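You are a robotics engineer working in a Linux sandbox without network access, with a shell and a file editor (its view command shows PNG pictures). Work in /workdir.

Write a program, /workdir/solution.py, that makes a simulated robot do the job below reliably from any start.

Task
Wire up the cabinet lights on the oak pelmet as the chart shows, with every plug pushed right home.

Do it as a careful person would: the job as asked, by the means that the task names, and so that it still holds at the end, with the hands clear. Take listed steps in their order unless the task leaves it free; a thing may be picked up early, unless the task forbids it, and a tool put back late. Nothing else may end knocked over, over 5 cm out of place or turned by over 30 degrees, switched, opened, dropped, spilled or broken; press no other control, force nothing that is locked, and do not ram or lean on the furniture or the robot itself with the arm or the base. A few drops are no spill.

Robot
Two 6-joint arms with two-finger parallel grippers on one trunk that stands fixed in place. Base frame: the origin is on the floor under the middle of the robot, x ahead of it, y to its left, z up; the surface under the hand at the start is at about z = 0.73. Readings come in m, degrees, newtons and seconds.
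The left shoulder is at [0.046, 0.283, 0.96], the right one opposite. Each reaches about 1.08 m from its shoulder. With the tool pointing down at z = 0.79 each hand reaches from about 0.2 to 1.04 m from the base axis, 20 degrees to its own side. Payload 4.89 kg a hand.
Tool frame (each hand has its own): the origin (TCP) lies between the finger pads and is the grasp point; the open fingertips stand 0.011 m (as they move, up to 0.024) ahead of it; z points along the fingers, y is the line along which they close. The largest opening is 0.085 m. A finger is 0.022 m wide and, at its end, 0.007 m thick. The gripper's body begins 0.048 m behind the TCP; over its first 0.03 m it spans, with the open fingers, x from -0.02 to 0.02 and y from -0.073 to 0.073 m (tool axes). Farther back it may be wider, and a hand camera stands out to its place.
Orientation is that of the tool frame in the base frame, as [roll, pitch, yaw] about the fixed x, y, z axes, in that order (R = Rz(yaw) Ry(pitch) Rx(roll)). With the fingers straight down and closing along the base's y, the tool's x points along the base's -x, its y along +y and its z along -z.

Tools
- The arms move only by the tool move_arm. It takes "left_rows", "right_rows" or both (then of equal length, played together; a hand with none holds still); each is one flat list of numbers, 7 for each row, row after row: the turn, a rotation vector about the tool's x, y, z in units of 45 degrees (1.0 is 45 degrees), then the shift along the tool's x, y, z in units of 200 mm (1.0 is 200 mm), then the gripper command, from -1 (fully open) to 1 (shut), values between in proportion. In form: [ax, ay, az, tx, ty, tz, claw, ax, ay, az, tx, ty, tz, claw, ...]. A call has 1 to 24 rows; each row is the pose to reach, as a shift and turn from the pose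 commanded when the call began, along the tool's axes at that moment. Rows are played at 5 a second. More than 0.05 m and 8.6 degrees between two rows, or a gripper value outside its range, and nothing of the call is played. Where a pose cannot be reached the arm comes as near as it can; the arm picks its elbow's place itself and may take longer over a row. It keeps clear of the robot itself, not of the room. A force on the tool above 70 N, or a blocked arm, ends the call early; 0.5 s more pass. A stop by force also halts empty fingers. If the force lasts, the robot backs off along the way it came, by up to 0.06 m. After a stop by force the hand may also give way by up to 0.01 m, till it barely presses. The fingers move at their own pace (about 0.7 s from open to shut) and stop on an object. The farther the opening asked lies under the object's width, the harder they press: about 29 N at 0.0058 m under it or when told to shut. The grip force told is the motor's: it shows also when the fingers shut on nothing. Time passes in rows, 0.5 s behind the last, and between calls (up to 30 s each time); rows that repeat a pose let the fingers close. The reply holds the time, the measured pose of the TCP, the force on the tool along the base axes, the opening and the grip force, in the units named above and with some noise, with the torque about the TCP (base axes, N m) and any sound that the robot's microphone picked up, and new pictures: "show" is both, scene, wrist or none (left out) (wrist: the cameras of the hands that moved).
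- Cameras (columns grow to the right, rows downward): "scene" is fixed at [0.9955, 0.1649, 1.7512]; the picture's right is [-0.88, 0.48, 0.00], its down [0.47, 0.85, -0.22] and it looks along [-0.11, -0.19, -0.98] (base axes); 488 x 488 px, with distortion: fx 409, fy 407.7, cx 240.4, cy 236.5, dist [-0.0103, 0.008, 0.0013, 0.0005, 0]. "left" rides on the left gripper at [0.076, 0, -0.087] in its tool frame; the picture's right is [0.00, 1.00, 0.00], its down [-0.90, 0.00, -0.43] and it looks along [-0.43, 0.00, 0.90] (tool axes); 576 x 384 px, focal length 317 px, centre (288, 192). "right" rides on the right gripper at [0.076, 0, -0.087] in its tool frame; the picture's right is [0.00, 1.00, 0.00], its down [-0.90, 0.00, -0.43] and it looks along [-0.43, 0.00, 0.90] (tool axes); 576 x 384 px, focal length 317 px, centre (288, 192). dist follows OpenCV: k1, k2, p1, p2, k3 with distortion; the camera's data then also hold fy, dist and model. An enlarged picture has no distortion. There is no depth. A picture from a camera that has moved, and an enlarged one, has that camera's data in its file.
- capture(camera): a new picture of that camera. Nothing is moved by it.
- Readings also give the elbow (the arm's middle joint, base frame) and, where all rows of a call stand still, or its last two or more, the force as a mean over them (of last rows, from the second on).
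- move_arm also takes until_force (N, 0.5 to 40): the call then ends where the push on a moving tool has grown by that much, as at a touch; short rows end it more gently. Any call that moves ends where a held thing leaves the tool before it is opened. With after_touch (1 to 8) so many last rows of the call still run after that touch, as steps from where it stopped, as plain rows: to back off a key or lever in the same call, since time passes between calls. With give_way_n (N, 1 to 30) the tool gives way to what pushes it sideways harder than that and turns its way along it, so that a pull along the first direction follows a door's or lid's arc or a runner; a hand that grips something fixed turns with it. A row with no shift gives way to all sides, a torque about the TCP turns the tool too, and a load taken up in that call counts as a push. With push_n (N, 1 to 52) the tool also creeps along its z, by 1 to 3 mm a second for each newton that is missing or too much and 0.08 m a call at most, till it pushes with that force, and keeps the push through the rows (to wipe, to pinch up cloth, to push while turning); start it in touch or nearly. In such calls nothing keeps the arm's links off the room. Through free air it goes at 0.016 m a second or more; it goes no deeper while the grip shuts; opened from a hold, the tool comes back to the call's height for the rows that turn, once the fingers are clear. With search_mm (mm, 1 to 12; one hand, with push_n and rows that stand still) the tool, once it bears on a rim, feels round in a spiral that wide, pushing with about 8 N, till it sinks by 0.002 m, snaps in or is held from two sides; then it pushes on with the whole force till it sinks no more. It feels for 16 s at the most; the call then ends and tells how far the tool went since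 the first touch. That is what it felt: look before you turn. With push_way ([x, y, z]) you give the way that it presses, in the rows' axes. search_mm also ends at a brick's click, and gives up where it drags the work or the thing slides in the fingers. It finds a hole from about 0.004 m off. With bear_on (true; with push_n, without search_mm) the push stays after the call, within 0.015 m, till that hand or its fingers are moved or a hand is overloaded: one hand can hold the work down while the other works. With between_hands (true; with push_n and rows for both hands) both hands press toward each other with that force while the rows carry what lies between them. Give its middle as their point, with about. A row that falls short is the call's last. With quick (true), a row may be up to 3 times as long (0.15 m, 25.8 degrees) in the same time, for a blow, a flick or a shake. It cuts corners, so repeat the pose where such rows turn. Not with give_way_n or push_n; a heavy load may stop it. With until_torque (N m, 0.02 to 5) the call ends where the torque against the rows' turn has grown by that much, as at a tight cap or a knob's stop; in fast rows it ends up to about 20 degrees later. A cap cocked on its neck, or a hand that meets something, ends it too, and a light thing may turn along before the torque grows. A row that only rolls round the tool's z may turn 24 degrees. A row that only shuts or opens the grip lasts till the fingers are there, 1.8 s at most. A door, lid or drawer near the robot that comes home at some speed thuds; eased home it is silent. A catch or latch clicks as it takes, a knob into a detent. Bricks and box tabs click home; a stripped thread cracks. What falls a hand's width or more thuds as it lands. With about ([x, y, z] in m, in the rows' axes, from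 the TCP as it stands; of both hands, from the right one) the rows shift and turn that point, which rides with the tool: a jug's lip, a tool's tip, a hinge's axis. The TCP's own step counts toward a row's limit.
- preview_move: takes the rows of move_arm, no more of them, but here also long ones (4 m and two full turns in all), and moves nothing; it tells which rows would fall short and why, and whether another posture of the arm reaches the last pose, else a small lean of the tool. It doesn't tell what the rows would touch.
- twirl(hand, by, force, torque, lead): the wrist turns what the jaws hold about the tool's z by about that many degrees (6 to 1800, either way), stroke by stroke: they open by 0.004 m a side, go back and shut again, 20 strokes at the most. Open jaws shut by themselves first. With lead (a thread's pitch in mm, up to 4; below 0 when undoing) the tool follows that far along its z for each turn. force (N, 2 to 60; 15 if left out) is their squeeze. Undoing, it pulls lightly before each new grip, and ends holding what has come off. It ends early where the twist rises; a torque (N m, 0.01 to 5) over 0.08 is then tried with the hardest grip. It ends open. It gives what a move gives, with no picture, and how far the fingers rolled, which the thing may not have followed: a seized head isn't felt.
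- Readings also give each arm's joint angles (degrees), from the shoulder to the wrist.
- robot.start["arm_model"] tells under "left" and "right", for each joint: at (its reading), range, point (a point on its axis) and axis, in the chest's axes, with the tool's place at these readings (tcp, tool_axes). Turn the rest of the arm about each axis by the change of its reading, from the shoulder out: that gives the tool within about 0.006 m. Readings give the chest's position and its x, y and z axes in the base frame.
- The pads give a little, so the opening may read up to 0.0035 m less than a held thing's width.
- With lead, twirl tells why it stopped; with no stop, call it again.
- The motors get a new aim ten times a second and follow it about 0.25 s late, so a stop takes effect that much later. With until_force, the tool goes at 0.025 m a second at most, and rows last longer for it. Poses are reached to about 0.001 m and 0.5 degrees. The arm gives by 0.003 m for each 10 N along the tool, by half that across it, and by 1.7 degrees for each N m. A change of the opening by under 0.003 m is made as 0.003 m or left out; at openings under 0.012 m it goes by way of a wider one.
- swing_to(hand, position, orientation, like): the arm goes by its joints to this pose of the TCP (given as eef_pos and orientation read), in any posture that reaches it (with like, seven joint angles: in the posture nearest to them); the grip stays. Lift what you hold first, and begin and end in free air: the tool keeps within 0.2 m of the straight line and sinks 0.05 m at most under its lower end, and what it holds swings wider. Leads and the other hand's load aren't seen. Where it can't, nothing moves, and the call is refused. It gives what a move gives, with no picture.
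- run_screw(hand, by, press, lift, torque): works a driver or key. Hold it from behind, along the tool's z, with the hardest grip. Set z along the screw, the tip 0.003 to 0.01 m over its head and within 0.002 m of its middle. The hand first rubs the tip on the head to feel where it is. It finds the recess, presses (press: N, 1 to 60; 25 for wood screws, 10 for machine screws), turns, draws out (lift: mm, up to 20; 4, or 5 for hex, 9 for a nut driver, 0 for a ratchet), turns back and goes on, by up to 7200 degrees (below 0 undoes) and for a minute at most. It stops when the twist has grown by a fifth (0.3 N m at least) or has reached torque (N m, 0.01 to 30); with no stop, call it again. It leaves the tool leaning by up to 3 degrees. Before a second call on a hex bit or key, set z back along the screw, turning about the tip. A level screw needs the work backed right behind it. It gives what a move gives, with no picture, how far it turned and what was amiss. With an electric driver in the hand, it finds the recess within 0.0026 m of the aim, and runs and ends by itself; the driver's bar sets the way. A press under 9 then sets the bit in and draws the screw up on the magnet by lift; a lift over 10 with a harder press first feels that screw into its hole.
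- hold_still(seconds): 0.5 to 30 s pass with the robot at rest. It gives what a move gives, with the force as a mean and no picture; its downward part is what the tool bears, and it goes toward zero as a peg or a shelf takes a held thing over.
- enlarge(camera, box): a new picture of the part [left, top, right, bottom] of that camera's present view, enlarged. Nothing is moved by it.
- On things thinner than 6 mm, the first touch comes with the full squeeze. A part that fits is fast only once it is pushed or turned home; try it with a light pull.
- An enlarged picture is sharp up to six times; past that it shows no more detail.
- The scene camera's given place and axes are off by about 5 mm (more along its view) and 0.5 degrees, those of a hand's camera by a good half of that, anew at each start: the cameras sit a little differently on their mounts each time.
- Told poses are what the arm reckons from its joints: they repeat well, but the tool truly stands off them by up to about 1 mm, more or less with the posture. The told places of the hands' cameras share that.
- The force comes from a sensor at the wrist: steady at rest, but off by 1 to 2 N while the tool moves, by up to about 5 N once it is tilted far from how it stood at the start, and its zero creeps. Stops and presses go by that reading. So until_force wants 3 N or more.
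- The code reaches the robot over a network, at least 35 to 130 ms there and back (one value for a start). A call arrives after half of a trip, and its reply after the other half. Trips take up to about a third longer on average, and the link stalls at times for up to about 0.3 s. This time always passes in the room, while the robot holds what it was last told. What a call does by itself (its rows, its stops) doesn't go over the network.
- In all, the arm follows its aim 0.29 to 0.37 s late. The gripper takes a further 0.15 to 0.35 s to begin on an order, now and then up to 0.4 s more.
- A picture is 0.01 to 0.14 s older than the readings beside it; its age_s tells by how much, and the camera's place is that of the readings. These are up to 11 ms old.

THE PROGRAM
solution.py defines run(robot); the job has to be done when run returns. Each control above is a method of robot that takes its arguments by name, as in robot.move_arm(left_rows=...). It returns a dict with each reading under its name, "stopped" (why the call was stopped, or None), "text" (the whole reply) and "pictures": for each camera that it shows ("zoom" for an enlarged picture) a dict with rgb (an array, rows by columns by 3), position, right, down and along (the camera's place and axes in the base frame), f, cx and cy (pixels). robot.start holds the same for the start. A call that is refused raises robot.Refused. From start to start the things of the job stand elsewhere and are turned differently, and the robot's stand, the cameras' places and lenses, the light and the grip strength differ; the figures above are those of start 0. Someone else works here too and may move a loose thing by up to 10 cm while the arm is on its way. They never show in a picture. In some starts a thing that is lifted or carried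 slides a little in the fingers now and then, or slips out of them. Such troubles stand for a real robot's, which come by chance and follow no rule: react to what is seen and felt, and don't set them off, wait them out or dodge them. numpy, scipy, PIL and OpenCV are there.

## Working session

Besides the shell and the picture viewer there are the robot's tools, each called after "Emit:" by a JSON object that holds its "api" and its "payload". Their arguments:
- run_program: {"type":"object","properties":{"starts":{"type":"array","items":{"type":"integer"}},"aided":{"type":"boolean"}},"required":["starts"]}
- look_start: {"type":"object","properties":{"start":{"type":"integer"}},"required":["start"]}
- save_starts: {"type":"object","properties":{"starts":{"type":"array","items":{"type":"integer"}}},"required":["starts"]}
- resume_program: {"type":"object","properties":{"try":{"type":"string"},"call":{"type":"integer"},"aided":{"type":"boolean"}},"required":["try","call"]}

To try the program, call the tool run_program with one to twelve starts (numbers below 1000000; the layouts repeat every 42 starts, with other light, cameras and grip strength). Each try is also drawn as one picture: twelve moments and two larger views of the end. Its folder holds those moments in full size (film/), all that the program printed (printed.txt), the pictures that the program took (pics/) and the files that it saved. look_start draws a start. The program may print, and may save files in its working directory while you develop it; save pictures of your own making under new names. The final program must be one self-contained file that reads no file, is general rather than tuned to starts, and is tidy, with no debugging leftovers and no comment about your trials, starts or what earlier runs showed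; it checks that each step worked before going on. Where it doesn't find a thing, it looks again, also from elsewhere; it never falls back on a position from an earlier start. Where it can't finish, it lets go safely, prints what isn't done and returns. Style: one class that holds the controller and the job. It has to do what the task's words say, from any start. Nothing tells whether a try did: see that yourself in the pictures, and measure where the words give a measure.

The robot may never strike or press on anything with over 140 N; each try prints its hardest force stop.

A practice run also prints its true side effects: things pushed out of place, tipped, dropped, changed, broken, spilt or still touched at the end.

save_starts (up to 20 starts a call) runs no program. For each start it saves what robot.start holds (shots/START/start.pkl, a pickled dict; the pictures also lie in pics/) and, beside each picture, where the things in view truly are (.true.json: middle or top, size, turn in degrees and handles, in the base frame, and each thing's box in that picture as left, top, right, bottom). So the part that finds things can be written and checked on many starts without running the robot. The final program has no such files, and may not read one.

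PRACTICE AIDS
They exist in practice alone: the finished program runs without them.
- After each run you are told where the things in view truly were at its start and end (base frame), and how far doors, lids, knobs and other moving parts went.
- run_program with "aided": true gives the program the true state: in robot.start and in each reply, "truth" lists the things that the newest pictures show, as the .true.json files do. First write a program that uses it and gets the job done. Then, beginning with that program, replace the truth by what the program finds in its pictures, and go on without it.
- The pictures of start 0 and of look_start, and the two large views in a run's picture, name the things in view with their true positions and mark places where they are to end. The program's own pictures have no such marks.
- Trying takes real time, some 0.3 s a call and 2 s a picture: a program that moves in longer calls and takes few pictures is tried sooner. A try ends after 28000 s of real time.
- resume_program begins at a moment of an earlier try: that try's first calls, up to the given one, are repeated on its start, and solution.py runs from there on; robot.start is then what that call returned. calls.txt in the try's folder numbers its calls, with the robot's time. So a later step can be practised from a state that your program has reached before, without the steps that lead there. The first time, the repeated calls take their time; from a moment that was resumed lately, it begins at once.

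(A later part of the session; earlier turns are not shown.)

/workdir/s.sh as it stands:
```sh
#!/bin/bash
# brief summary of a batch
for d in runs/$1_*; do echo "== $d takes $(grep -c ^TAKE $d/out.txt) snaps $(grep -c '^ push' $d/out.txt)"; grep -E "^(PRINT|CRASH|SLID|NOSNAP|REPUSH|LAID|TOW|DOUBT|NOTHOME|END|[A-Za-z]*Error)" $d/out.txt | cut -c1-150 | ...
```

```bash
cd /workdir && ./s.sh 017; grep -v "^  fit" runs/017_start174/out.txt | head -200
```

```text
== runs/017_start146 takes 12 snaps 10
      1 LAID [ 76. 105.]
      1 NOSNAP [-4.5  0.8 -0.1] [-0.5  1.3 -0.2] False [-0.   0.7  1.9] [-0.1 -0.5 -0.1] False
      1 NOTHOME 3 [-4.1  0.3  2. ] [-2.   4.1 -0.6] 51
      1 LAID [163.  75.]
      1 PRINT All leads are plugged in as the chart shows.
      1 END 782.2 [ 0.6647 -0.019   0.7296] [0.0011 1.     0.    ]
     10 'heard': 'snap' 0
== runs/017_start168 takes 11 snaps 10
      1 TOW right [-67. 218.] [-25.  63.] 5.1
      1 LAID [163. 135.]
      1 PRINT All leads are plugged in as the chart shows.
      1 END 783.7 [ 0.6649 -0.0198  0.7299] [ 0.0008  1.     -0.    ]
     10 'heard': 'snap' 0
== runs/017_start171 takes 11 snaps 10
      1 LAID [-200.  105.]
      1 TOW right [ 76. 154.] [-44. 154.] 1.5
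      1 TOW left [213. 181.] [329. 150.] 0.9
      1 PRINT All leads are plugged in as the chart shows.
      1 END 801.3 [ 0.5654 -0.0697  0.7298] [-0.0005  1.     -0.    ]
     10 'heard': 'snap' 0
== runs/017_start174 takes 11 snaps 10
      1 PRINT Trying again: the lead is caught or has slipped.
      1 PRINT Trying again: stopped in row 9 (right hand): the force on the tool passed its limit at 91 N (the readings are from after the stop); the commande
      1 REPUSH [-0.5  0.2  0.4] [-0.  -0.5  0.1] False [-0.4  0.   0.6] [-0.1  0.2  0. ] False
      1 REPUSH [-0.7 -0.  -0.6] [0.1 0.1 0.1] False [-0.4 -0.1 -0.5] [ 0.1 -0.1 -0.1] False
      1 REPUSH [0.3 0.  2.8] [-0.3  0.6 -0.1] False [ 0.3 -0.   2.8] [ 0.3 -0.3  0. ] False
      1 REPUSH [0.  0.  0.9] [ 0.  -0.8  0.1] False [ 0.1 -0.2  0.6] [ 0.  -0.1  0.1] False
      1 PRINT All leads are plugged in as the chart shows.
      1 END 790.5 [ 0.6148 -0.0193  0.73  ] [0.0002 1.     0.    ]
     10 'heard': 'snap' 0
== runs/017_start175 takes 11 snaps 10
      1 LAID [230. 105.]
      1 PRINT All leads are plugged in as the chart shows.
      1 END 665.0 [0.665  0.0301 0.7293] [-0.0017  1.     -0.    ]
     10 'heard': 'snap' 0
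== runs/017_start186 takes 12 snaps 10
      1 SLID None 78
      1 LAID [76. 75.]
      1 LAID [ 16. 120.]
      1 PRINT All leads are plugged in as the chart shows.
      1 END 764.3 [ 0.5652 -0.1193  0.7306] [-0.0003  1.     -0.    ]
     10 'heard': 'snap' 0
== runs/017_start187 takes 11 snaps 10
      1 LAID [ 76. 105.]
      1 PRINT All leads are plugged in as the chart shows.
      1 END 681.6 [ 0.5649 -0.1194  0.7301] [ 0.0002  1.     -0.    ]
     10 'heard': 'snap' 0
== runs/017_start189 takes 10 snaps 10
      1 TOW right [-179.   63.] [-202.  150.] 4.4
      1 NOSNAP [-5.8 -0.1  0.9] [-0.5  1.3  0.1] False [-0.6 -0.2  2.3] [-0.  -0.7  0.1] False
      1 NOTHOME 0 [-3.6 -0.2  1.6] [-2.1  4.8 -0.1] 83
      1 TOW left [230. 213.] [346. 181.] 0.9
      1 PRINT All leads are plugged in as the chart shows.
      1 END 767.2 [0.6652 0.0306 0.7302] [0.0012 1.     0.    ]
     10 'heard': 'snap' 0
== runs/017_start190 takes 11 snaps 10
      1 SLID None 6
      1 LAID [-220.  165.]
      1 PRINT All leads are plugged in as the chart shows.
      1 END 730.1 [ 0.565  -0.0195  0.73  ] [0.0015 1.     0.    ]
     10 'heard': 'snap' 0
== runs/017_start191 takes 10 snaps 10
      1 DOUBT 9 True
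      1 NOTHOME 9 None 61
      1 TOW left [257.  66.] [257. 186.] 0.8
      1 PRINT All leads are plugged in as the chart shows.
      1 END 733.0 [0.5648 0.0809 0.73  ] [0.0009 1.     0.    ]
     10 'heard': 'snap' 0
== runs/017_start192 takes 11 snaps 10
      1 SLID None 96
      1 LAID [270. 105.]
      1 PRINT All leads are plugged in as the chart shows.
      1 END 718.2 [ 0.6649 -0.0192  0.7305] [0.001 1.    0.   ]
     10 'heard': 'snap' 0
== runs/017_start193 takes 10 snaps 10
      1 PRINT All leads are plugged in as the chart shows.
      1 END 680.3 [0.5652 0.0808 0.7307] [-0.  1.  0.]
     10 'heard': 'snap' 0
survey 0 right call 104 t 81.4 []
  seen red (-153,252,-64)>2:213 (-35,172,-89)>3:213 (-136,290,-64)>0:213 (-37,130,-89)>1:213
  seen white (56,193,-99)>2:118 (-39,42,125)>3:113 (63,151,-99)>0:118 (-14,76,125)>1:113 (212,195,80)>5:113 (218,153,80)>4:113
TAKE white [ 63. 151.] -> 6 right 1.5 True
 took 1.6 True [ 6.   0.  19.7] [180.    0.4   0. ] 0.0124 
 held [ 6.1  0.  19.5] [180.    0.5   0. ] 6
   # 118 126.7 right {'push_n': 16, 'search_mm': 4} stopped in row 3 (right hand): it sank and bears again, or is held from two [0.6389, 0.0343, 0.7797] [179.8, 1.1, -179.7] [0.0, -0.3, -0.3] 0.0124 {'the right tool went since the first touch': [-0.0051, 0.0002, -0.0001], 'stopped in row 3 (right hand)': 'it sank and bears again, or is held from two sides; the commanded pose is now the measured one'}
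   # 119 130.4 right {'until_force': 26} stopped in row 14 (right hand): the force on the tool changed by as much as [0.6341, 0.0342, 0.7798] [179.8, 0.9, -179.9] [0.7, 0.5, 0.7] 0.0124 {'heard': 'snap', 'stopped in row 14 (right hand)': "the force on the tool changed by as much as was asked; the commanded pose now lies on the row's line, as far along as the tool got"}
 push [-5.4 -0.1  0.1] [-0.2  0.6  0.3] False [-0.5 -0.   0.2] [-0.2  0.4  0.1] True
 inspect 6 [0.2 0.1 1.2] [-0.1  3.   0. ] 9
survey 1 left call 133 t 143.8 [6]
  seen red (-37,130,-89)>2:248 (-154,252,-64)>3:248 (-34,172,-84)>0:248 (-137,291,-64)>1:248
  seen white (-40,42,125)>2:133 (57,194,-94)>5:133 (-15,76,125)>0:133 (211,196,80)>4:143 (218,154,80)>3:143 S(53,13,0)>1:133
TAKE white [ 57. 194.] -> 7 left 1.4 True
 took 1.5 True [ 6.3 -0.  19.5] [180.    0.2   0. ] 0.0124 
 held [ 6.4  0.  19.6] [180.    0.3   0. ] 16
   # 146 184.6 left {'push_n': 16, 'search_mm': 4} stopped in row 3 (left hand): it sank and bears again, or is held from two  [0.6393, 0.1025, 0.7796] [179.8, 0.7, 180.0] [1.0, 0.1, 0.6] 0.0124 {'the left tool went since the first touch': [-0.0057, -0.0002, 0.0], 'stopped in row 3 (left hand)': 'it sank and bears again, or is held from two sides; the commanded pose is now the measured one'}
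   # 147 188.1 left {'until_force': 26}  [0.6345, 0.1029, 0.7797] [-179.9, 0.8, -179.8] [24.6, -3.9, -5.7] 0.0124 {'heard': 'snap'}
 push [-5.3  0.1 -0.3] [-0.2  0.4  0. ] False [-0.5 -0.1 -0.6] [-0.1 -0.4  0.1] True
 inspect 7 [0.  0.1 1. ] [ 0.5 -7.5  0.3] 19
survey 2 left call 160 t 197.3 [6, 7]
  seen red (-136,290,-64)>1:261 (-153,252,-64)>0:261 (-36,131,-84)>3:261 (-35,172,-84)>2:261
  seen white (-39,42,125)>1:60 (-14,76,125)>0:60 (211,196,80)>3:60 (218,154,80)>2:60
TAKE white [218. 154.] -> 9 left 1.1 True
 took 1.0 True [ 6.1  0.  19.2] [180.   -0.3   0. ] 0.0124 
 held [ 6.2  0.  19.5] [180.    0.1   0. ] 26
   # 173 236.6 left {'push_n': 16, 'search_mm': 4} stopped in row 3 (left hand): it sank and bears again, or is held from two  [0.6393, 0.2608, 0.7796] [-179.9, 0.8, 179.8] [1.8, 0.9, -0.2] 0.0124 {'the left tool went since the first touch': [-0.0054, -0.0001, 0.0002], 'stopped in row 3 (left hand)': 'it sank and bears again, or is held from two sides; the commanded pose is now the measured one'}
   # 174 239.5 left {'until_force': 26} stopped in row 12 (left hand): the force on the tool changed by as much as  [0.6381, 0.2608, 0.7799] [-179.9, 1.4, -179.9] [1.0, 0.5, 0.3] 0.0124 {'stopped in row 12 (left hand)': "the force on the tool changed by as much as was asked; the commanded pose now lies on the row's line, as far along as the tool got"}
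   # 176 244.6 left {'until_force': 38}  [0.6341, 0.2609, 0.7799] [-179.8, 0.9, -179.9] [34.6, -2.6, -9.5] 0.0124 {'heard': 'snap'}
 push [-5.5 -0.2 -0.1] [ 0.1  0.7 -0.2] False [-0.2 -0.3 -0.2] [ 0.  -0.5  0.2] True
 inspect 9 [-0.1 -0.3  1.1] [-1.2 -9.1  0.5] 29
survey 3 left call 189 t 254.0 [6, 7, 9]
  seen red (-137,291,-64)>1:260 (-154,252,-64)>0:260 (-36,131,-84)>3:260 (-35,172,-84)>2:260
  seen white (-40,42,125)>1:126 (-15,76,125)>0:126 (211,196,80)>3:126 S(280,13,0)>2:126
TAKE white [211. 196.] -> 5 left 1.1 True
 took 1.1 True [ 5.9 -0.  19.6] [180.   -0.2   0. ] 0.0124 
 held [ 6.  -0.  19.6] [180.   -0.2   0. ] 36
   # 203 300.2 left {'push_n': 16, 'search_mm': 4} stopped in row 3 (left hand): it sank and bears again, or is held from two  [0.6379, -0.01, 0.78] [-179.6, 0.9, -179.7] [2.1, 0.5, 0.6] 0.0124 {'the left tool went since the first touch': [-0.0057, 0.0002, 0.0003], 'stopped in row 3 (left hand)': 'it sank and bears again, or is held from two sides; the commanded pose is now the measured one'}
   # 204 303.5 left {'until_force': 26}  [0.6344, -0.0101, 0.7799] [-179.6, 0.5, -179.7] [25.4, -1.9, -5.5] 0.0124 {'heard': 'snap'}
 push [-4.3 -0.1 -0. ] [0.4 1.1 0.3] False [-0.6 -0.1 -0.3] [ 0.3 -0.   0.4] True
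 inspect 5 [-1.2  0.1 -1.1] [ 2.3 -1.3  0.4] 42
survey 4 left call 219 t 314.2 [5, 6, 7, 9]
  seen red (-154,252,-64)>1:261 (-137,291,-64)>0:261 (-36,131,-84)>3:261 (-35,172,-84)>2:261
  seen white (-40,42,125)>1:inf (-15,76,125)>0:inf
TAKE red [-36. 131.] -> 0 right 6.5 True
 took 6.6 True [ 5.9 -0.  22.3] [180.   -0.2   0. ] 0.0124 
   # 229 342.5 right {'until_force': 6} stopped in row 2 (right hand): the force on the tool changed by as much as  [0.7394, -0.0722, 0.8049] [179.9, -0.4, 102.9] [-3.1, 3.4, -0.7] 0.0124 {'stopped in row 2 (right hand)': "the force on the tool changed by as much as was asked; the commanded pose now lies on the row's line, as far along as the tool got"}
PRINT Trying again: the lead is caught or has slipped.
   # 230 345.8 right {'until_force': 4} stopped in row 13 (right hand): the force on the tool changed by as much as [0.7401, -0.071, 0.7623] [179.8, -0.5, 102.5] [-2.4, 2.9, 1.1] 0.0124 {'stopped in row 13 (right hand)': "the force on the tool changed by as much as was asked; the commanded pose now lies on the row's line, as far along as the tool got"}
   # 233 351.3 right {} stopped in row 9 (right hand): the force on the tool passed its limit at 91 [0.709, -0.0086, 0.9804] [-174.6, -2.4, 155.5] [0.2, 0.2, 0.2] 0.0853 {'stops so far': '1, the hardest at 91 N', 'stopped in row 9 (right hand)': 'the force on the tool passed its limit at 91 N (the readings are from after the stop); the commanded pose is now the measured one'}
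PRINT Trying again: stopped in row 9 (right hand): the force on the tool passed its limit at 91 N (the readings are from after the stop); the commanded pose is now the measured one.
   # 234 353.6 right {}  [0.7613, -0.1581, 1.1457] [179.2, -3.5, 179.6] [0.6, 0.1, -0.3] 0.0853 {'stops so far': '1, the hardest at 91 N'}
survey 5 right call 241 t 353.6 [5, 6, 7, 9]
  seen red (-42,123,-79)>2:251 (-153,252,-64)>3:251 (-33,170,-89)>0:251 (-136,290,-64)>1:251
  seen white (-38,41,125)>1:inf (-13,75,125)>0:inf
TAKE red [-33. 170.] -> 1 right 1.3 True
   # 242 364.5 right {}  [0.784, -0.0933, 0.8483] [-180.0, -0.1, 90.1] [-1.1, -0.1, 0.5] 0.0853 {'stops so far': '1, the hardest at 91 N'}
   # 244 367.1 right {}  [0.7852, -0.0567, 0.8257] [-179.8, 0.0, 93.1] [-0.6, -0.2, -0.2] 0.026 {'stops so far': '1, the hardest at 91 N'}
   # 245 368.6 right {}  [0.7849, -0.057, 0.7807] [-179.8, 0.0, 93.1] [-0.3, 0.2, 0.2] 0.026 {'stops so far': '1, the hardest at 91 N'}
   # 247 372.0 right {'until_force': 4}  [0.785, -0.0567, 0.7556] [-179.8, 0.0, 92.6] [-0.5, 0.2, 0.7] 0.026 {'stops so far': '1, the hardest at 91 N'}
   # 248 373.5 right {}  [0.785, -0.0566, 0.7556] [179.9, 0.4, 92.6] [-0.5, 0.7, 1.0] 0.0124 {'stops so far': '1, the hardest at 91 N'}
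 took 1.2 True [ 5.6 -0.  19.6] [180.    0.4   0. ] 0.0124 
   # 249 376.1 right {'until_force': 6}  [0.7846, -0.0573, 0.8051] [179.9, 0.4, 92.6] [-0.1, 0.5, -0.3] 0.0124 {'stops so far': '1, the hardest at 91 N'}
   # 250 384.3 right {'until_force': 6}  [0.6783, -0.198, 0.8032] [179.6, 0.3, 179.6] [-0.4, 0.7, 0.5] 0.0124 {'stops so far': '1, the hardest at 91 N'}
 held [ 5.9  0.  20.2] [180.    0.7   0. ] 55
   # 252 386.2 right {'until_force': 6}  [0.6505, -0.1975, 0.8019] [-180.0, 0.6, 180.0] [0.2, -0.3, 0.2] 0.0124 {'stops so far': '1, the hardest at 91 N'}
   # 253 388.0 right {'until_force': 6}  [0.6459, -0.1981, 0.7797] [-179.9, 1.2, -180.0] [-0.1, -0.3, 0.8] 0.0124 {'stops so far': '1, the hardest at 91 N'}
   # 254 400.4 right {'push_n': 16, 'search_mm': 4} stopped in row 3 (right hand): it sank and bears again, or is held from two [0.6378, -0.1977, 0.7803] [-180.0, 2.0, 179.9] [1.0, 0.2, -0.7] 0.0124 {'the right tool went since the first touch': [-0.0032, 0.0008, 0.0003], 'stops so far': '1, the hardest at 91 N', 'stopped in row 3 (right hand)': 'it sank and bears again, or is held from two sides; the commanded pose is now the measured one'}
   # 255 403.7 right {'until_force': 26}  [0.6335, -0.1974, 0.78] [-180.0, 1.5, -180.0] [25.6, 2.5, -6.0] 0.0124 {'heard': 'snap', 'stops so far': '1, the hardest at 91 N'}
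   # 256 404.8 right {}  [0.6338, -0.1974, 0.7796] [-179.8, 0.6, -180.0] [8.5, -0.2, -2.1] 0.0124 {'stops so far': '1, the hardest at 91 N'}
 push [-4.9 -0.1  0.4] [ 0.   1.3 -0.1] False [-0.4 -0.4 -0.2] [ 0.2 -0.1  0. ] True
   # 257 406.7 right {}  [0.6338, -0.1974, 0.7795] [-179.8, 0.6, -180.0] [-0.9, 0.3, 0.6] 0.0211 {'stops so far': '1, the hardest at 91 N'}
   # 258 408.1 right {}  [0.6316, -0.1979, 0.8453] [-179.9, -0.1, -180.0] [-0.3, 0.4, 0.0] 0.0211 {'stops so far': '1, the hardest at 91 N'}
   # 259 410.3 right {}  [0.6815, -0.1978, 0.8468] [-179.9, -14.0, 180.0] [-0.6, 1.2, 0.6] 0.0853 {'stops so far': '1, the hardest at 91 N'}
 inspect 1 [-0.4 -0.2 -0.2] [ 0.4 -0.4  0.1] 58
   # 261 413.2 right {}  [0.7634, -0.1647, 1.1479] [179.7, -4.1, -180.0] [-0.8, 0.4, 0.2] 0.0853 {'stops so far': '1, the hardest at 91 N'}
survey 6 right call 268 t 413.2 [1, 5, 6, 7, 9]
  seen red (-87,128,-99)>3:234 (-153,252,-64)>2:234 (-137,290,-64)>1:234 S(-179,13,0)>0:234
  seen white (-39,41,125)>1:inf (-14,75,125)>0:inf
TAKE red [-87. 128.] -> 0 right 1.5 True
   # 269 423.2 right {}  [0.7354, -0.1477, 0.8491] [-179.8, 0.1, 79.8] [-0.8, 0.4, 1.1] 0.0853 {'stops so far': '1, the hardest at 91 N'}
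   # 271 425.6 right {}  [0.7423, -0.1096, 0.8254] [180.0, -0.2, 80.3] [-0.9, -0.3, 0.6] 0.026 {'stops so far': '1, the hardest at 91 N'}
   # 272 427.1 right {}  [0.7426, -0.1096, 0.7805] [180.0, -0.2, 80.3] [-0.5, 0.1, 1.1] 0.026 {'stops so far': '1, the hardest at 91 N'}
   # 274 430.6 right {'until_force': 4}  [0.7424, -0.1098, 0.7552] [179.6, 0.2, 80.3] [-0.6, 0.1, 1.0] 0.026 {'stops so far': '1, the hardest at 91 N'}
   # 275 432.2 right {}  [0.7424, -0.1098, 0.7554] [179.6, 0.2, 80.3] [-0.7, -0.2, 1.0] 0.0124 {'stops so far': '1, the hardest at 91 N'}
 took 1.5 True [ 6.  -0.  19.3] [180.    0.2   0. ] 0.0124 
   # 276 434.9 right {'until_force': 6}  [0.7422, -0.1097, 0.8052] [179.6, 0.2, 80.3] [-1.1, -0.3, -0.5] 0.0124 {'stops so far': '1, the hardest at 91 N'}
   # 277 442.5 right {'until_force': 6}  [0.6789, -0.2601, 0.8034] [179.8, 0.1, 179.7] [-0.5, 0.3, 0.3] 0.0124 {'stops so far': '1, the hardest at 91 N'}
 held [ 5.8  0.  19.4] [180.    0.2   0. ] 65
   # 279 444.5 right {'until_force': 6}  [0.6504, -0.2599, 0.8012] [179.8, 0.1, -179.8] [-0.3, 0.5, 0.4] 0.0124 {'stops so far': '1, the hardest at 91 N'}
   # 280 446.3 right {'until_force': 6}  [0.6463, -0.2606, 0.7794] [-179.8, 0.4, -179.7] [-1.5, 0.5, 1.3] 0.0124 {'stops so far': '1, the hardest at 91 N'}
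   # 281 449.8 right {'push_n': 16, 'search_mm': 4} stopped in row 3 (right hand): it sank and bears again, or is held from two [0.6341, -0.2598, 0.7796] [-179.5, 0.8, 179.9] [1.2, 0.8, 0.8] 0.0124 {'the right tool went since the first touch': [-0.0069, 0.0005, 0.0003], 'heard': 'snap', 'stops so far': '1, the hardest at 91 N', 'stopped in row 3 (right hand)': 'it sank and bears again, or is held from two sides; the commanded pose is now the measured one'}
   # 282 452.5 right {'until_force': 26}  [0.634, -0.2599, 0.7797] [179.9, 0.9, -180.0] [25.2, 1.5, -6.5] 0.0124 {'stops so far': '1, the hardest at 91 N'}
   # 283 453.6 right {}  [0.6342, -0.2598, 0.7794] [180.0, 0.1, -180.0] [8.4, -0.6, -2.6] 0.0124 {'stops so far': '1, the hardest at 91 N'}
 push [-0.9  0.   0.7] [ 0.5  0.6 -0.1] True [-0.7 -0.1  0.5] [-0.  -0.1  0. ] True
   # 284 455.5 right {}  [0.6342, -0.2598, 0.7793] [180.0, 0.1, -180.0] [0.0, 0.3, -0.1] 0.0211 {'stops so far': '1, the hardest at 91 N'}
   # 285 457.0 right {}  [0.632, -0.2602, 0.8451] [179.9, -0.5, -180.0] [-1.1, 0.2, -0.3] 0.0211 {'stops so far': '1, the hardest at 91 N'}
   # 286 459.1 right {}  [0.6806, -0.2598, 0.8464] [-179.9, -14.1, 180.0] [-0.9, 1.4, 0.0] 0.0853 {'stops so far': '1, the hardest at 91 N'}
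 inspect 0 [-0.4 -0.4  0. ] [-0.1 -1.1  0.1] 68
   # 288 462.2 right {}  [0.7149, -0.0264, 1.1068] [180.0, 2.4, 179.9] [-1.2, -0.4, 0.4] 0.0853 {'stops so far': '1, the hardest at 91 N'}
survey 7 right call 295 t 462.2 [0, 1, 5, 6, 7, 9]
  seen red (-153,252,-64)>1:inf (-135,290,-64)>0:inf
  seen white (-39,42,125)>1:inf (-14,76,125)>0:inf
TAKE white [-14.  76.] -> 8 left 2.2 True
   # 296 470.6 right {}  [0.43, -0.2902, 1.1288] [-180.0, 0.3, -180.0] [-0.6, -0.1, 1.0] 0.0853 {'stops so far': '1, the hardest at 91 N'}
   # 297 474.5 left {}  [0.7141, -0.0663, 0.8486] [-179.8, 0.1, 125.1] [0.8, 0.8, 0.1] 0.0853 {'stops so far': '1, the hardest at 91 N'}
   # 299 480.8 left {}  [0.6882, -0.0303, 0.8267] [180.0, 0.1, -60.9] [0.7, 0.9, 0.2] 0.026 {'stops so far': '1, the hardest at 91 N'}
   # 300 481.9 left {}  [0.6878, -0.0296, 0.8255] [180.0, 0.1, -53.7] [0.6, 0.7, 0.4] 0.026 {'stops so far': '1, the hardest at 91 N'}
   # 301 483.4 left {}  [0.6873, -0.0291, 0.7807] [180.0, 0.1, -53.7] [1.0, 0.8, 0.3] 0.026 {'stops so far': '1, the hardest at 91 N'}
   # 303 486.9 left {'until_force': 4}  [0.6882, -0.0287, 0.7553] [180.0, 0.2, -53.7] [0.8, 0.5, 0.3] 0.026 {'stops so far': '1, the hardest at 91 N'}
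   # 304 488.4 left {}  [0.6882, -0.0286, 0.7553] [180.0, 0.1, -53.7] [1.2, 0.5, 0.8] 0.0124 {'stops so far': '1, the hardest at 91 N'}
 took 2.1 True [ 6.   0.  19.2] [180.    0.1   0. ] 0.0124 
   # 305 491.1 left {'until_force': 6}  [0.6882, -0.0288, 0.8052] [180.0, 0.1, -53.7] [0.8, 1.2, -0.7] 0.0124 {'stops so far': '1, the hardest at 91 N'}
   # 306 500.7 left {'until_force': 6}  [0.6798, 0.1817, 0.8044] [-179.9, 0.2, 179.8] [0.6, 0.4, -0.1] 0.0124 {'stops so far': '1, the hardest at 91 N'}
 held [ 6.1  0.  19.3] [180.    0.3   0. ] 75
   # 308 502.5 left {'until_force': 6}  [0.6549, 0.1821, 0.8013] [-179.9, 0.2, 179.8] [0.7, 0.1, 0.0] 0.0124 {'stops so far': '1, the hardest at 91 N'}
   # 309 504.2 left {'until_force': 6}  [0.6504, 0.1816, 0.7794] [179.8, 0.6, -179.7] [1.1, 0.6, 0.5] 0.0124 {'stops so far': '1, the hardest at 91 N'}
   # 310 513.6 left {'push_n': 16, 'search_mm': 4} stopped in row 3 (left hand): it sank and bears again, or is held from two  [0.6386, 0.1819, 0.7794] [179.8, 1.2, -179.7] [1.4, 0.9, -0.2] 0.0124 {'the left tool went since the first touch': [-0.0056, 0.0001, -0.0004], 'stops so far': '1, the hardest at 91 N', 'stopped in row 3 (left hand)': 'it sank and bears again, or is held from two sides; the commanded pose is now the measured one'}
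   # 311 517.1 left {'until_force': 26} stopped in row 14 (left hand): the force on the tool changed by as much as  [0.6343, 0.1819, 0.7794] [-180.0, 1.0, -179.9] [2.7, 0.1, -0.3] 0.0124 {'heard': 'snap', 'stops so far': '1, the hardest at 91 N', 'stopped in row 14 (left hand)': "the force on the tool changed by as much as was asked; the commanded pose now lies on the row's line, as far along as the tool got"}
   # 312 518.2 left {}  [0.6343, 0.1819, 0.7794] [-180.0, 1.0, -179.9] [1.6, 0.3, -0.5] 0.0124 {'stops so far': '1, the hardest at 91 N'}
 push [-5.  -0.3 -0.2] [-0.2  0.9  0.3] False [-0.6 -0.2 -0.2] [0.  0.7 0.1] True
   # 313 519.5 left {}  [0.6343, 0.1819, 0.7794] [-180.0, 1.0, -179.9] [1.3, 0.2, -0.4] 0.0211 {'stops so far': '1, the hardest at 91 N'}
   # 314 521.0 left {}  [0.6344, 0.1819, 0.8453] [-180.0, 1.0, -179.9] [0.8, -0.1, -0.2] 0.0211 {'stops so far': '1, the hardest at 91 N'}
   # 315 523.1 left {}  [0.6806, 0.1817, 0.8474] [179.9, -13.9, -179.9] [0.8, 1.5, -0.1] 0.0853 {'stops so far': '1, the hardest at 91 N'}
 inspect 8 [-0.   0.2  1.4] [0.  1.9 0.3] 78
   # 317 526.3 left {}  [0.7142, -0.0402, 1.1071] [180.0, 2.8, 179.8] [0.3, 0.2, -0.1] 0.0853 {'stops so far': '1, the hardest at 91 N'}
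survey 8 left call 324 t 526.3 [0, 1, 5, 6, 7, 8, 9]
  seen red (-136,290,-64)>1:inf (-154,252,-64)>0:inf
  seen white (-42,41,140)>1:inf S(201,13,0)>0:inf
TAKE white [-42.  41.] -> 4 left 12.1 True
   # 325 536.2 left {}  [0.6379, -0.0188, 0.8468] [169.0, 0.0, -39.9] [1.4, 0.2, 0.7] 0.0853 {'stops so far': '1, the hardest at 91 N'}
   # 327 538.7 left {}  [0.6572, -0.0556, 0.8284] [169.0, 0.2, -41.0] [0.1, 1.1, 0.3] 0.0192 {'stops so far': '1, the hardest at 91 N'}
   # 328 540.1 left {}  [0.6574, -0.0557, 0.7838] [169.0, 0.2, -41.0] [0.8, 1.2, 0.5] 0.0192 {'stops so far': '1, the hardest at 91 N'}
   # 330 543.6 left {'until_force': 4}  [0.6569, -0.0569, 0.7576] [168.9, -0.3, -41.5] [1.1, 0.9, 0.4] 0.0192 {'stops so far': '1, the hardest at 91 N'}
   # 331 545.0 left {}  [0.6567, -0.0567, 0.7582] [168.9, -0.3, -41.5] [0.6, 0.7, 2.1] 0.0124 {'stops so far': '1, the hardest at 91 N'}
 took 13.0 True [ 1.8 -0.  22.3] [180.   -0.3   0. ] 0.0124 
   # 332 547.6 left {'until_force': 6}  [0.6566, -0.0568, 0.8045] [168.9, -0.3, -41.5] [0.7, 0.7, 0.0] 0.0124 {'stops so far': '1, the hardest at 91 N'}
   # 333 548.8 left {'until_force': 6}  [0.6703, -0.0564, 0.805] [168.9, -0.3, -41.5] [0.9, -0.1, 0.1] 0.0124 {'stops so far': '1, the hardest at 91 N'}
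   # 334 553.7 left {'until_force': 6}  [0.6746, -0.0543, 0.8077] [179.8, -0.2, -180.0] [0.2, 0.9, 0.0] 0.0124 {'stops so far': '1, the hardest at 91 N'}
 held [ 1.4  0.  21.6] [180.   -0.5   0. ] 85
   # 336 555.5 left {'until_force': 6}  [0.6504, -0.054, 0.8031] [-179.9, -0.6, 180.0] [0.6, 1.0, 0.5] 0.0124 {'stops so far': '1, the hardest at 91 N'}
   # 337 557.3 left {'until_force': 6}  [0.6464, -0.0547, 0.7824] [-179.9, -0.6, 180.0] [0.7, 0.3, 0.3] 0.0124 {'stops so far': '1, the hardest at 91 N'}
   # 338 561.7 left {'push_n': 16, 'search_mm': 4} stopped in row 3 (left hand): it sank and bears again, or is held from two  [0.63, -0.0543, 0.7813] [-179.9, 0.0, 180.0] [2.3, 0.7, -0.2] 0.0124 {'the left tool went since the first touch': [-0.0133, 0.0001, -0.0014], 'heard': 'snap', 'stops so far': '1, the hardest at 91 N', 'stopped in row 3 (left hand)': 'it sank and bears again, or is held from two sides; the commanded pose is now the measured one'}
   # 339 564.1 left {'until_force': 26}  [0.63, -0.0542, 0.7813] [-179.7, 0.0, -179.9] [25.9, -3.0, -5.3] 0.0124 {'stops so far': '1, the hardest at 91 N'}
   # 340 565.2 left {}  [0.6302, -0.0543, 0.7811] [-179.8, -0.6, -179.9] [9.3, -1.7, -2.1] 0.0124 {'stops so far': '1, the hardest at 91 N'}
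 push [-0.7  0.1 -0.6] [0.1 0.5 0. ] True [-0.7  0.2 -0.8] [ 0.2 -0.1  0.1] True
   # 341 567.1 left {}  [0.6302, -0.0543, 0.7811] [-179.9, -0.6, -179.9] [1.0, 0.6, 0.2] 0.0211 {'stops so far': '1, the hardest at 91 N'}
   # 342 568.6 left {}  [0.6289, -0.0544, 0.8457] [-179.9, -1.3, -179.9] [0.8, -0.2, -0.4] 0.0211 {'stops so far': '1, the hardest at 91 N'}
   # 343 571.9 left {}  [0.4303, 0.2902, 1.1306] [180.0, 0.1, 180.0] [0.7, 0.7, -0.4] 0.0211 {'stops so far': '1, the hardest at 91 N'}
   # 344 575.4 right {}  [0.6805, -0.0536, 0.8467] [-179.9, -13.7, -179.9] [-1.0, 0.6, 0.0] 0.0853 {'stops so far': '1, the hardest at 91 N'}
 inspect 4 [-0.3 -0.1 -0.2] [-0.4 -3.6  0.2] 88
   # 346 578.2 right {}  [0.7155, -0.0836, 1.1067] [180.0, 2.4, -179.9] [-1.0, -0.4, -0.3] 0.0853 {'stops so far': '1, the hardest at 91 N'}
survey 9 right call 353 t 578.2 [0, 1, 4, 5, 6, 7, 8, 9]
  seen red (-136,290,-64)>1:inf (-153,252,-64)>0:inf
TAKE red [-153.  252.] -> 2 right 0.8 True
   # 354 584.1 right {}  [0.8831, -0.2096, 0.8492] [180.0, 0.0, 115.0] [-0.8, -0.4, 0.4] 0.0853 {'stops so far': '1, the hardest at 91 N'}
   # 356 586.7 right {}  [0.8694, -0.1771, 0.8253] [-180.0, -0.1, 113.8] [-1.0, -0.5, 0.8] 0.0257 {'stops so far': '1, the hardest at 91 N'}
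   # 357 588.1 right {}  [0.8693, -0.1768, 0.7802] [-180.0, 0.0, 113.8] [-1.0, -0.5, 0.9] 0.0257 {'stops so far': '1, the hardest at 91 N'}
   # 359 591.6 right {'until_force': 4}  [0.8694, -0.1768, 0.7556] [-180.0, 0.0, 113.8] [-1.0, -0.6, 1.0] 0.0257 {'stops so far': '1, the hardest at 91 N'}
   # 360 593.3 right {}  [0.8695, -0.1768, 0.7557] [180.0, -0.1, 114.3] [-1.1, -0.5, 1.3] 0.0124 {'stops so far': '1, the hardest at 91 N'}
 took 0.8 True [ 6.1 -0.  19.7] [180.   -0.1   0. ] 0.0124 
   # 361 595.9 right {'until_force': 6}  [0.8691, -0.1767, 0.8054] [180.0, -0.1, 114.3] [-1.6, 0.0, -0.3] 0.0124 {'stops so far': '1, the hardest at 91 N'}
   # 362 604.7 right {'until_force': 6}  [0.6798, -0.1506, 0.804] [-180.0, 0.1, 179.6] [-0.4, -0.8, 0.7] 0.0124 {'stops so far': '1, the hardest at 91 N'}
 held [ 6.  -0.  20.2] [180.    0.2   0. ] 95
   # 364 606.6 right {'until_force': 6}  [0.6504, -0.1521, 0.802] [179.9, 0.2, -179.9] [-0.2, 0.1, 0.1] 0.0124 {'stops so far': '1, the hardest at 91 N'}
   # 365 608.4 right {'until_force': 6}  [0.6468, -0.1517, 0.7792] [179.9, 0.2, -179.9] [-1.5, -0.5, 0.3] 0.0124 {'stops so far': '1, the hardest at 91 N'}
   # 366 626.3 right {'push_n': 16, 'search_mm': 4} stopped in row 3 (right hand): it sank and bears again, or is held from two [0.6378, -0.1519, 0.7802] [179.9, 1.0, 179.7] [0.4, -0.7, 0.4] 0.0124 {'the right tool went since the first touch': [-0.0033, 0.0003, 0.0006], 'stops so far': '1, the hardest at 91 N', 'stopped in row 3 (right hand)': 'it sank and bears again, or is held from two sides; the commanded pose is now the measured one'}
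   # 367 629.6 right {'until_force': 26}  [0.634, -0.1518, 0.7801] [179.7, 0.9, -180.0] [24.9, 1.5, -5.7] 0.0124 {'heard': 'snap', 'stops so far': '1, the hardest at 91 N'}
   # 368 630.7 right {}  [0.6343, -0.1519, 0.7797] [179.7, -0.1, 179.8] [6.7, 0.7, -2.1] 0.0124 {'stops so far': '1, the hardest at 91 N'}
 push [-4.4  0.1  0.2] [-0.1  0.8 -0.3] False [-0.5  0.1 -0.2] [-0.3 -0.3 -0.2] True
   # 369 632.6 right {}  [0.6342, -0.1519, 0.7797] [179.7, -0.1, 179.8] [-0.5, -0.9, 0.7] 0.0211 {'stops so far': '1, the hardest at 91 N'}
   # 370 634.1 right {}  [0.6321, -0.1518, 0.8454] [180.0, -0.5, 179.8] [-1.1, -0.2, -0.7] 0.0211 {'stops so far': '1, the hardest at 91 N'}
   # 371 635.6 right {}  [0.6812, -0.1509, 0.8466] [180.0, -14.1, -179.8] [-1.0, 0.8, 0.0] 0.0853 {'stops so far': '1, the hardest at 91 N'}
 inspect 2 [-0.2 -0.   0.1] [-0.3 -1.6 -0.2] 98
   # 373 638.5 right {}  [0.7145, -0.0671, 1.1072] [-180.0, 2.5, -179.9] [-1.2, -0.4, -0.1] 0.0853 {'stops so far': '1, the hardest at 91 N'}
survey 10 right call 380 t 638.5 [0, 1, 2, 4, 5, 6, 7, 8, 9]
  seen red (-111,286,-144)>1:inf S(-132,13,0)>0:inf
TAKE red [-111.  286.] -> 3 right 5.2 True
   # 381 646.4 right {}  [0.852, -0.1648, 0.8402] [-180.0, -10.0, 35.0] [-0.8, -0.3, 0.9] 0.0853 {'stops so far': '1, the hardest at 91 N'}
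   # 383 649.1 right {}  [0.8922, -0.1353, 0.8269] [-179.9, -10.3, 33.9] [-1.2, -1.0, 0.5] 0.0264 {'stops so far': '1, the hardest at 91 N'}
   # 384 650.6 right {}  [0.8922, -0.1355, 0.782] [-179.9, -10.3, 33.9] [-1.1, -1.5, 0.7] 0.0264 {'stops so far': '1, the hardest at 91 N'}
   # 386 654.0 right {'until_force': 4}  [0.8931, -0.1358, 0.7571] [-179.9, -9.8, 33.4] [-0.6, -0.1, 1.0] 0.0264 {'stops so far': '1, the hardest at 91 N'}
   # 387 655.7 right {}  [0.893, -0.1357, 0.7571] [179.6, -9.8, 33.5] [-0.6, -0.7, 0.4] 0.0124 {'stops so far': '1, the hardest at 91 N'}
 took 5.3 True [ 6.3 -0.  22.5] [180.   -9.8   0. ] 0.0124 
   # 388 658.3 right {'until_force': 6}  [0.893, -0.1357, 0.805] [179.6, -9.8, 33.5] [-0.9, -1.3, -0.2] 0.0124 {'stops so far': '1, the hardest at 91 N'}
   # 389 668.0 right {'until_force': 6}  [0.6829, -0.0982, 0.8062] [179.9, -9.9, 179.8] [-0.2, 0.3, 0.5] 0.0124 {'stops so far': '1, the hardest at 91 N'}
 held [ 6.5  0.  23.1] [180.   -9.4   0. ] 105
   # 391 669.9 right {'until_force': 6}  [0.6549, -0.0981, 0.8037] [179.6, -9.4, -179.7] [0.2, -0.2, -0.8] 0.0124 {'stops so far': '1, the hardest at 91 N'}
   # 392 671.7 right {'until_force': 6}  [0.651, -0.0978, 0.7818] [-180.0, -9.1, -179.7] [-0.7, 0.1, 0.4] 0.0124 {'stops so far': '1, the hardest at 91 N'}
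   # 393 675.4 right {'push_n': 16, 'search_mm': 4} stopped in row 3 (right hand): it sank and bears again, or is held from two [0.6381, -0.0979, 0.781] [-179.8, -8.4, 179.7] [-0.7, -0.2, 0.3] 0.0124 {'the right tool went since the first touch': [-0.0078, 0.0, -0.0005], 'heard': 'snap', 'stops so far': '1, the hardest at 91 N', 'stopped in row 3 (right hand)': 'it sank and bears again, or is held from two sides; the commanded pose is now the measured one'}
   # 394 677.9 right {'until_force': 26}  [0.6381, -0.0981, 0.7812] [179.7, -8.4, 179.6] [23.1, 2.5, -6.2] 0.0124 {'stops so far': '1, the hardest at 91 N'}
   # 395 679.0 right {}  [0.6386, -0.098, 0.7807] [179.8, -9.6, 179.7] [7.3, 2.7, -1.3] 0.0124 {'stops so far': '1, the hardest at 91 N'}
 push [-0.5  0.1 -0.7] [ 0.2  1.  -0.3] True [-0.6  0.  -0.8] [-0.2 -0.2 -0.3] True
   # 396 680.9 right {}  [0.6386, -0.098, 0.7806] [179.8, -9.6, 179.7] [-0.2, 0.1, 0.9] 0.0211 {'stops so far': '1, the hardest at 91 N'}
   # 397 682.3 right {}  [0.6367, -0.0981, 0.8456] [-180.0, -10.5, -179.9] [-1.6, 0.2, -0.2] 0.0211 {'stops so far': '1, the hardest at 91 N'}
   # 398 684.4 right {}  [0.681, -0.0977, 0.8472] [-180.0, -13.9, 179.8] [-1.0, 0.9, 1.1] 0.0849 {'stops so far': '1, the hardest at 91 N'}
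 inspect 3 [-0.3 -0.1  0. ] [-0.2 -5.  -0.2] 108
   # 400 686.8 right {}  [0.6803, -0.2599, 0.8462] [-180.0, -13.9, 179.8] [-0.8, 0.9, -0.2] 0.0849 {'stops so far': '1, the hardest at 91 N'}
 inspect 0 [-0.2 -0.5  0.3] [ 0.3 -1.5  0.2] 111
   # 402 688.5 right {}  [0.6801, -0.1978, 0.8473] [180.0, -14.0, -179.7] [0.1, 0.7, 0.6] 0.0849 {'stops so far': '1, the hardest at 91 N'}
```

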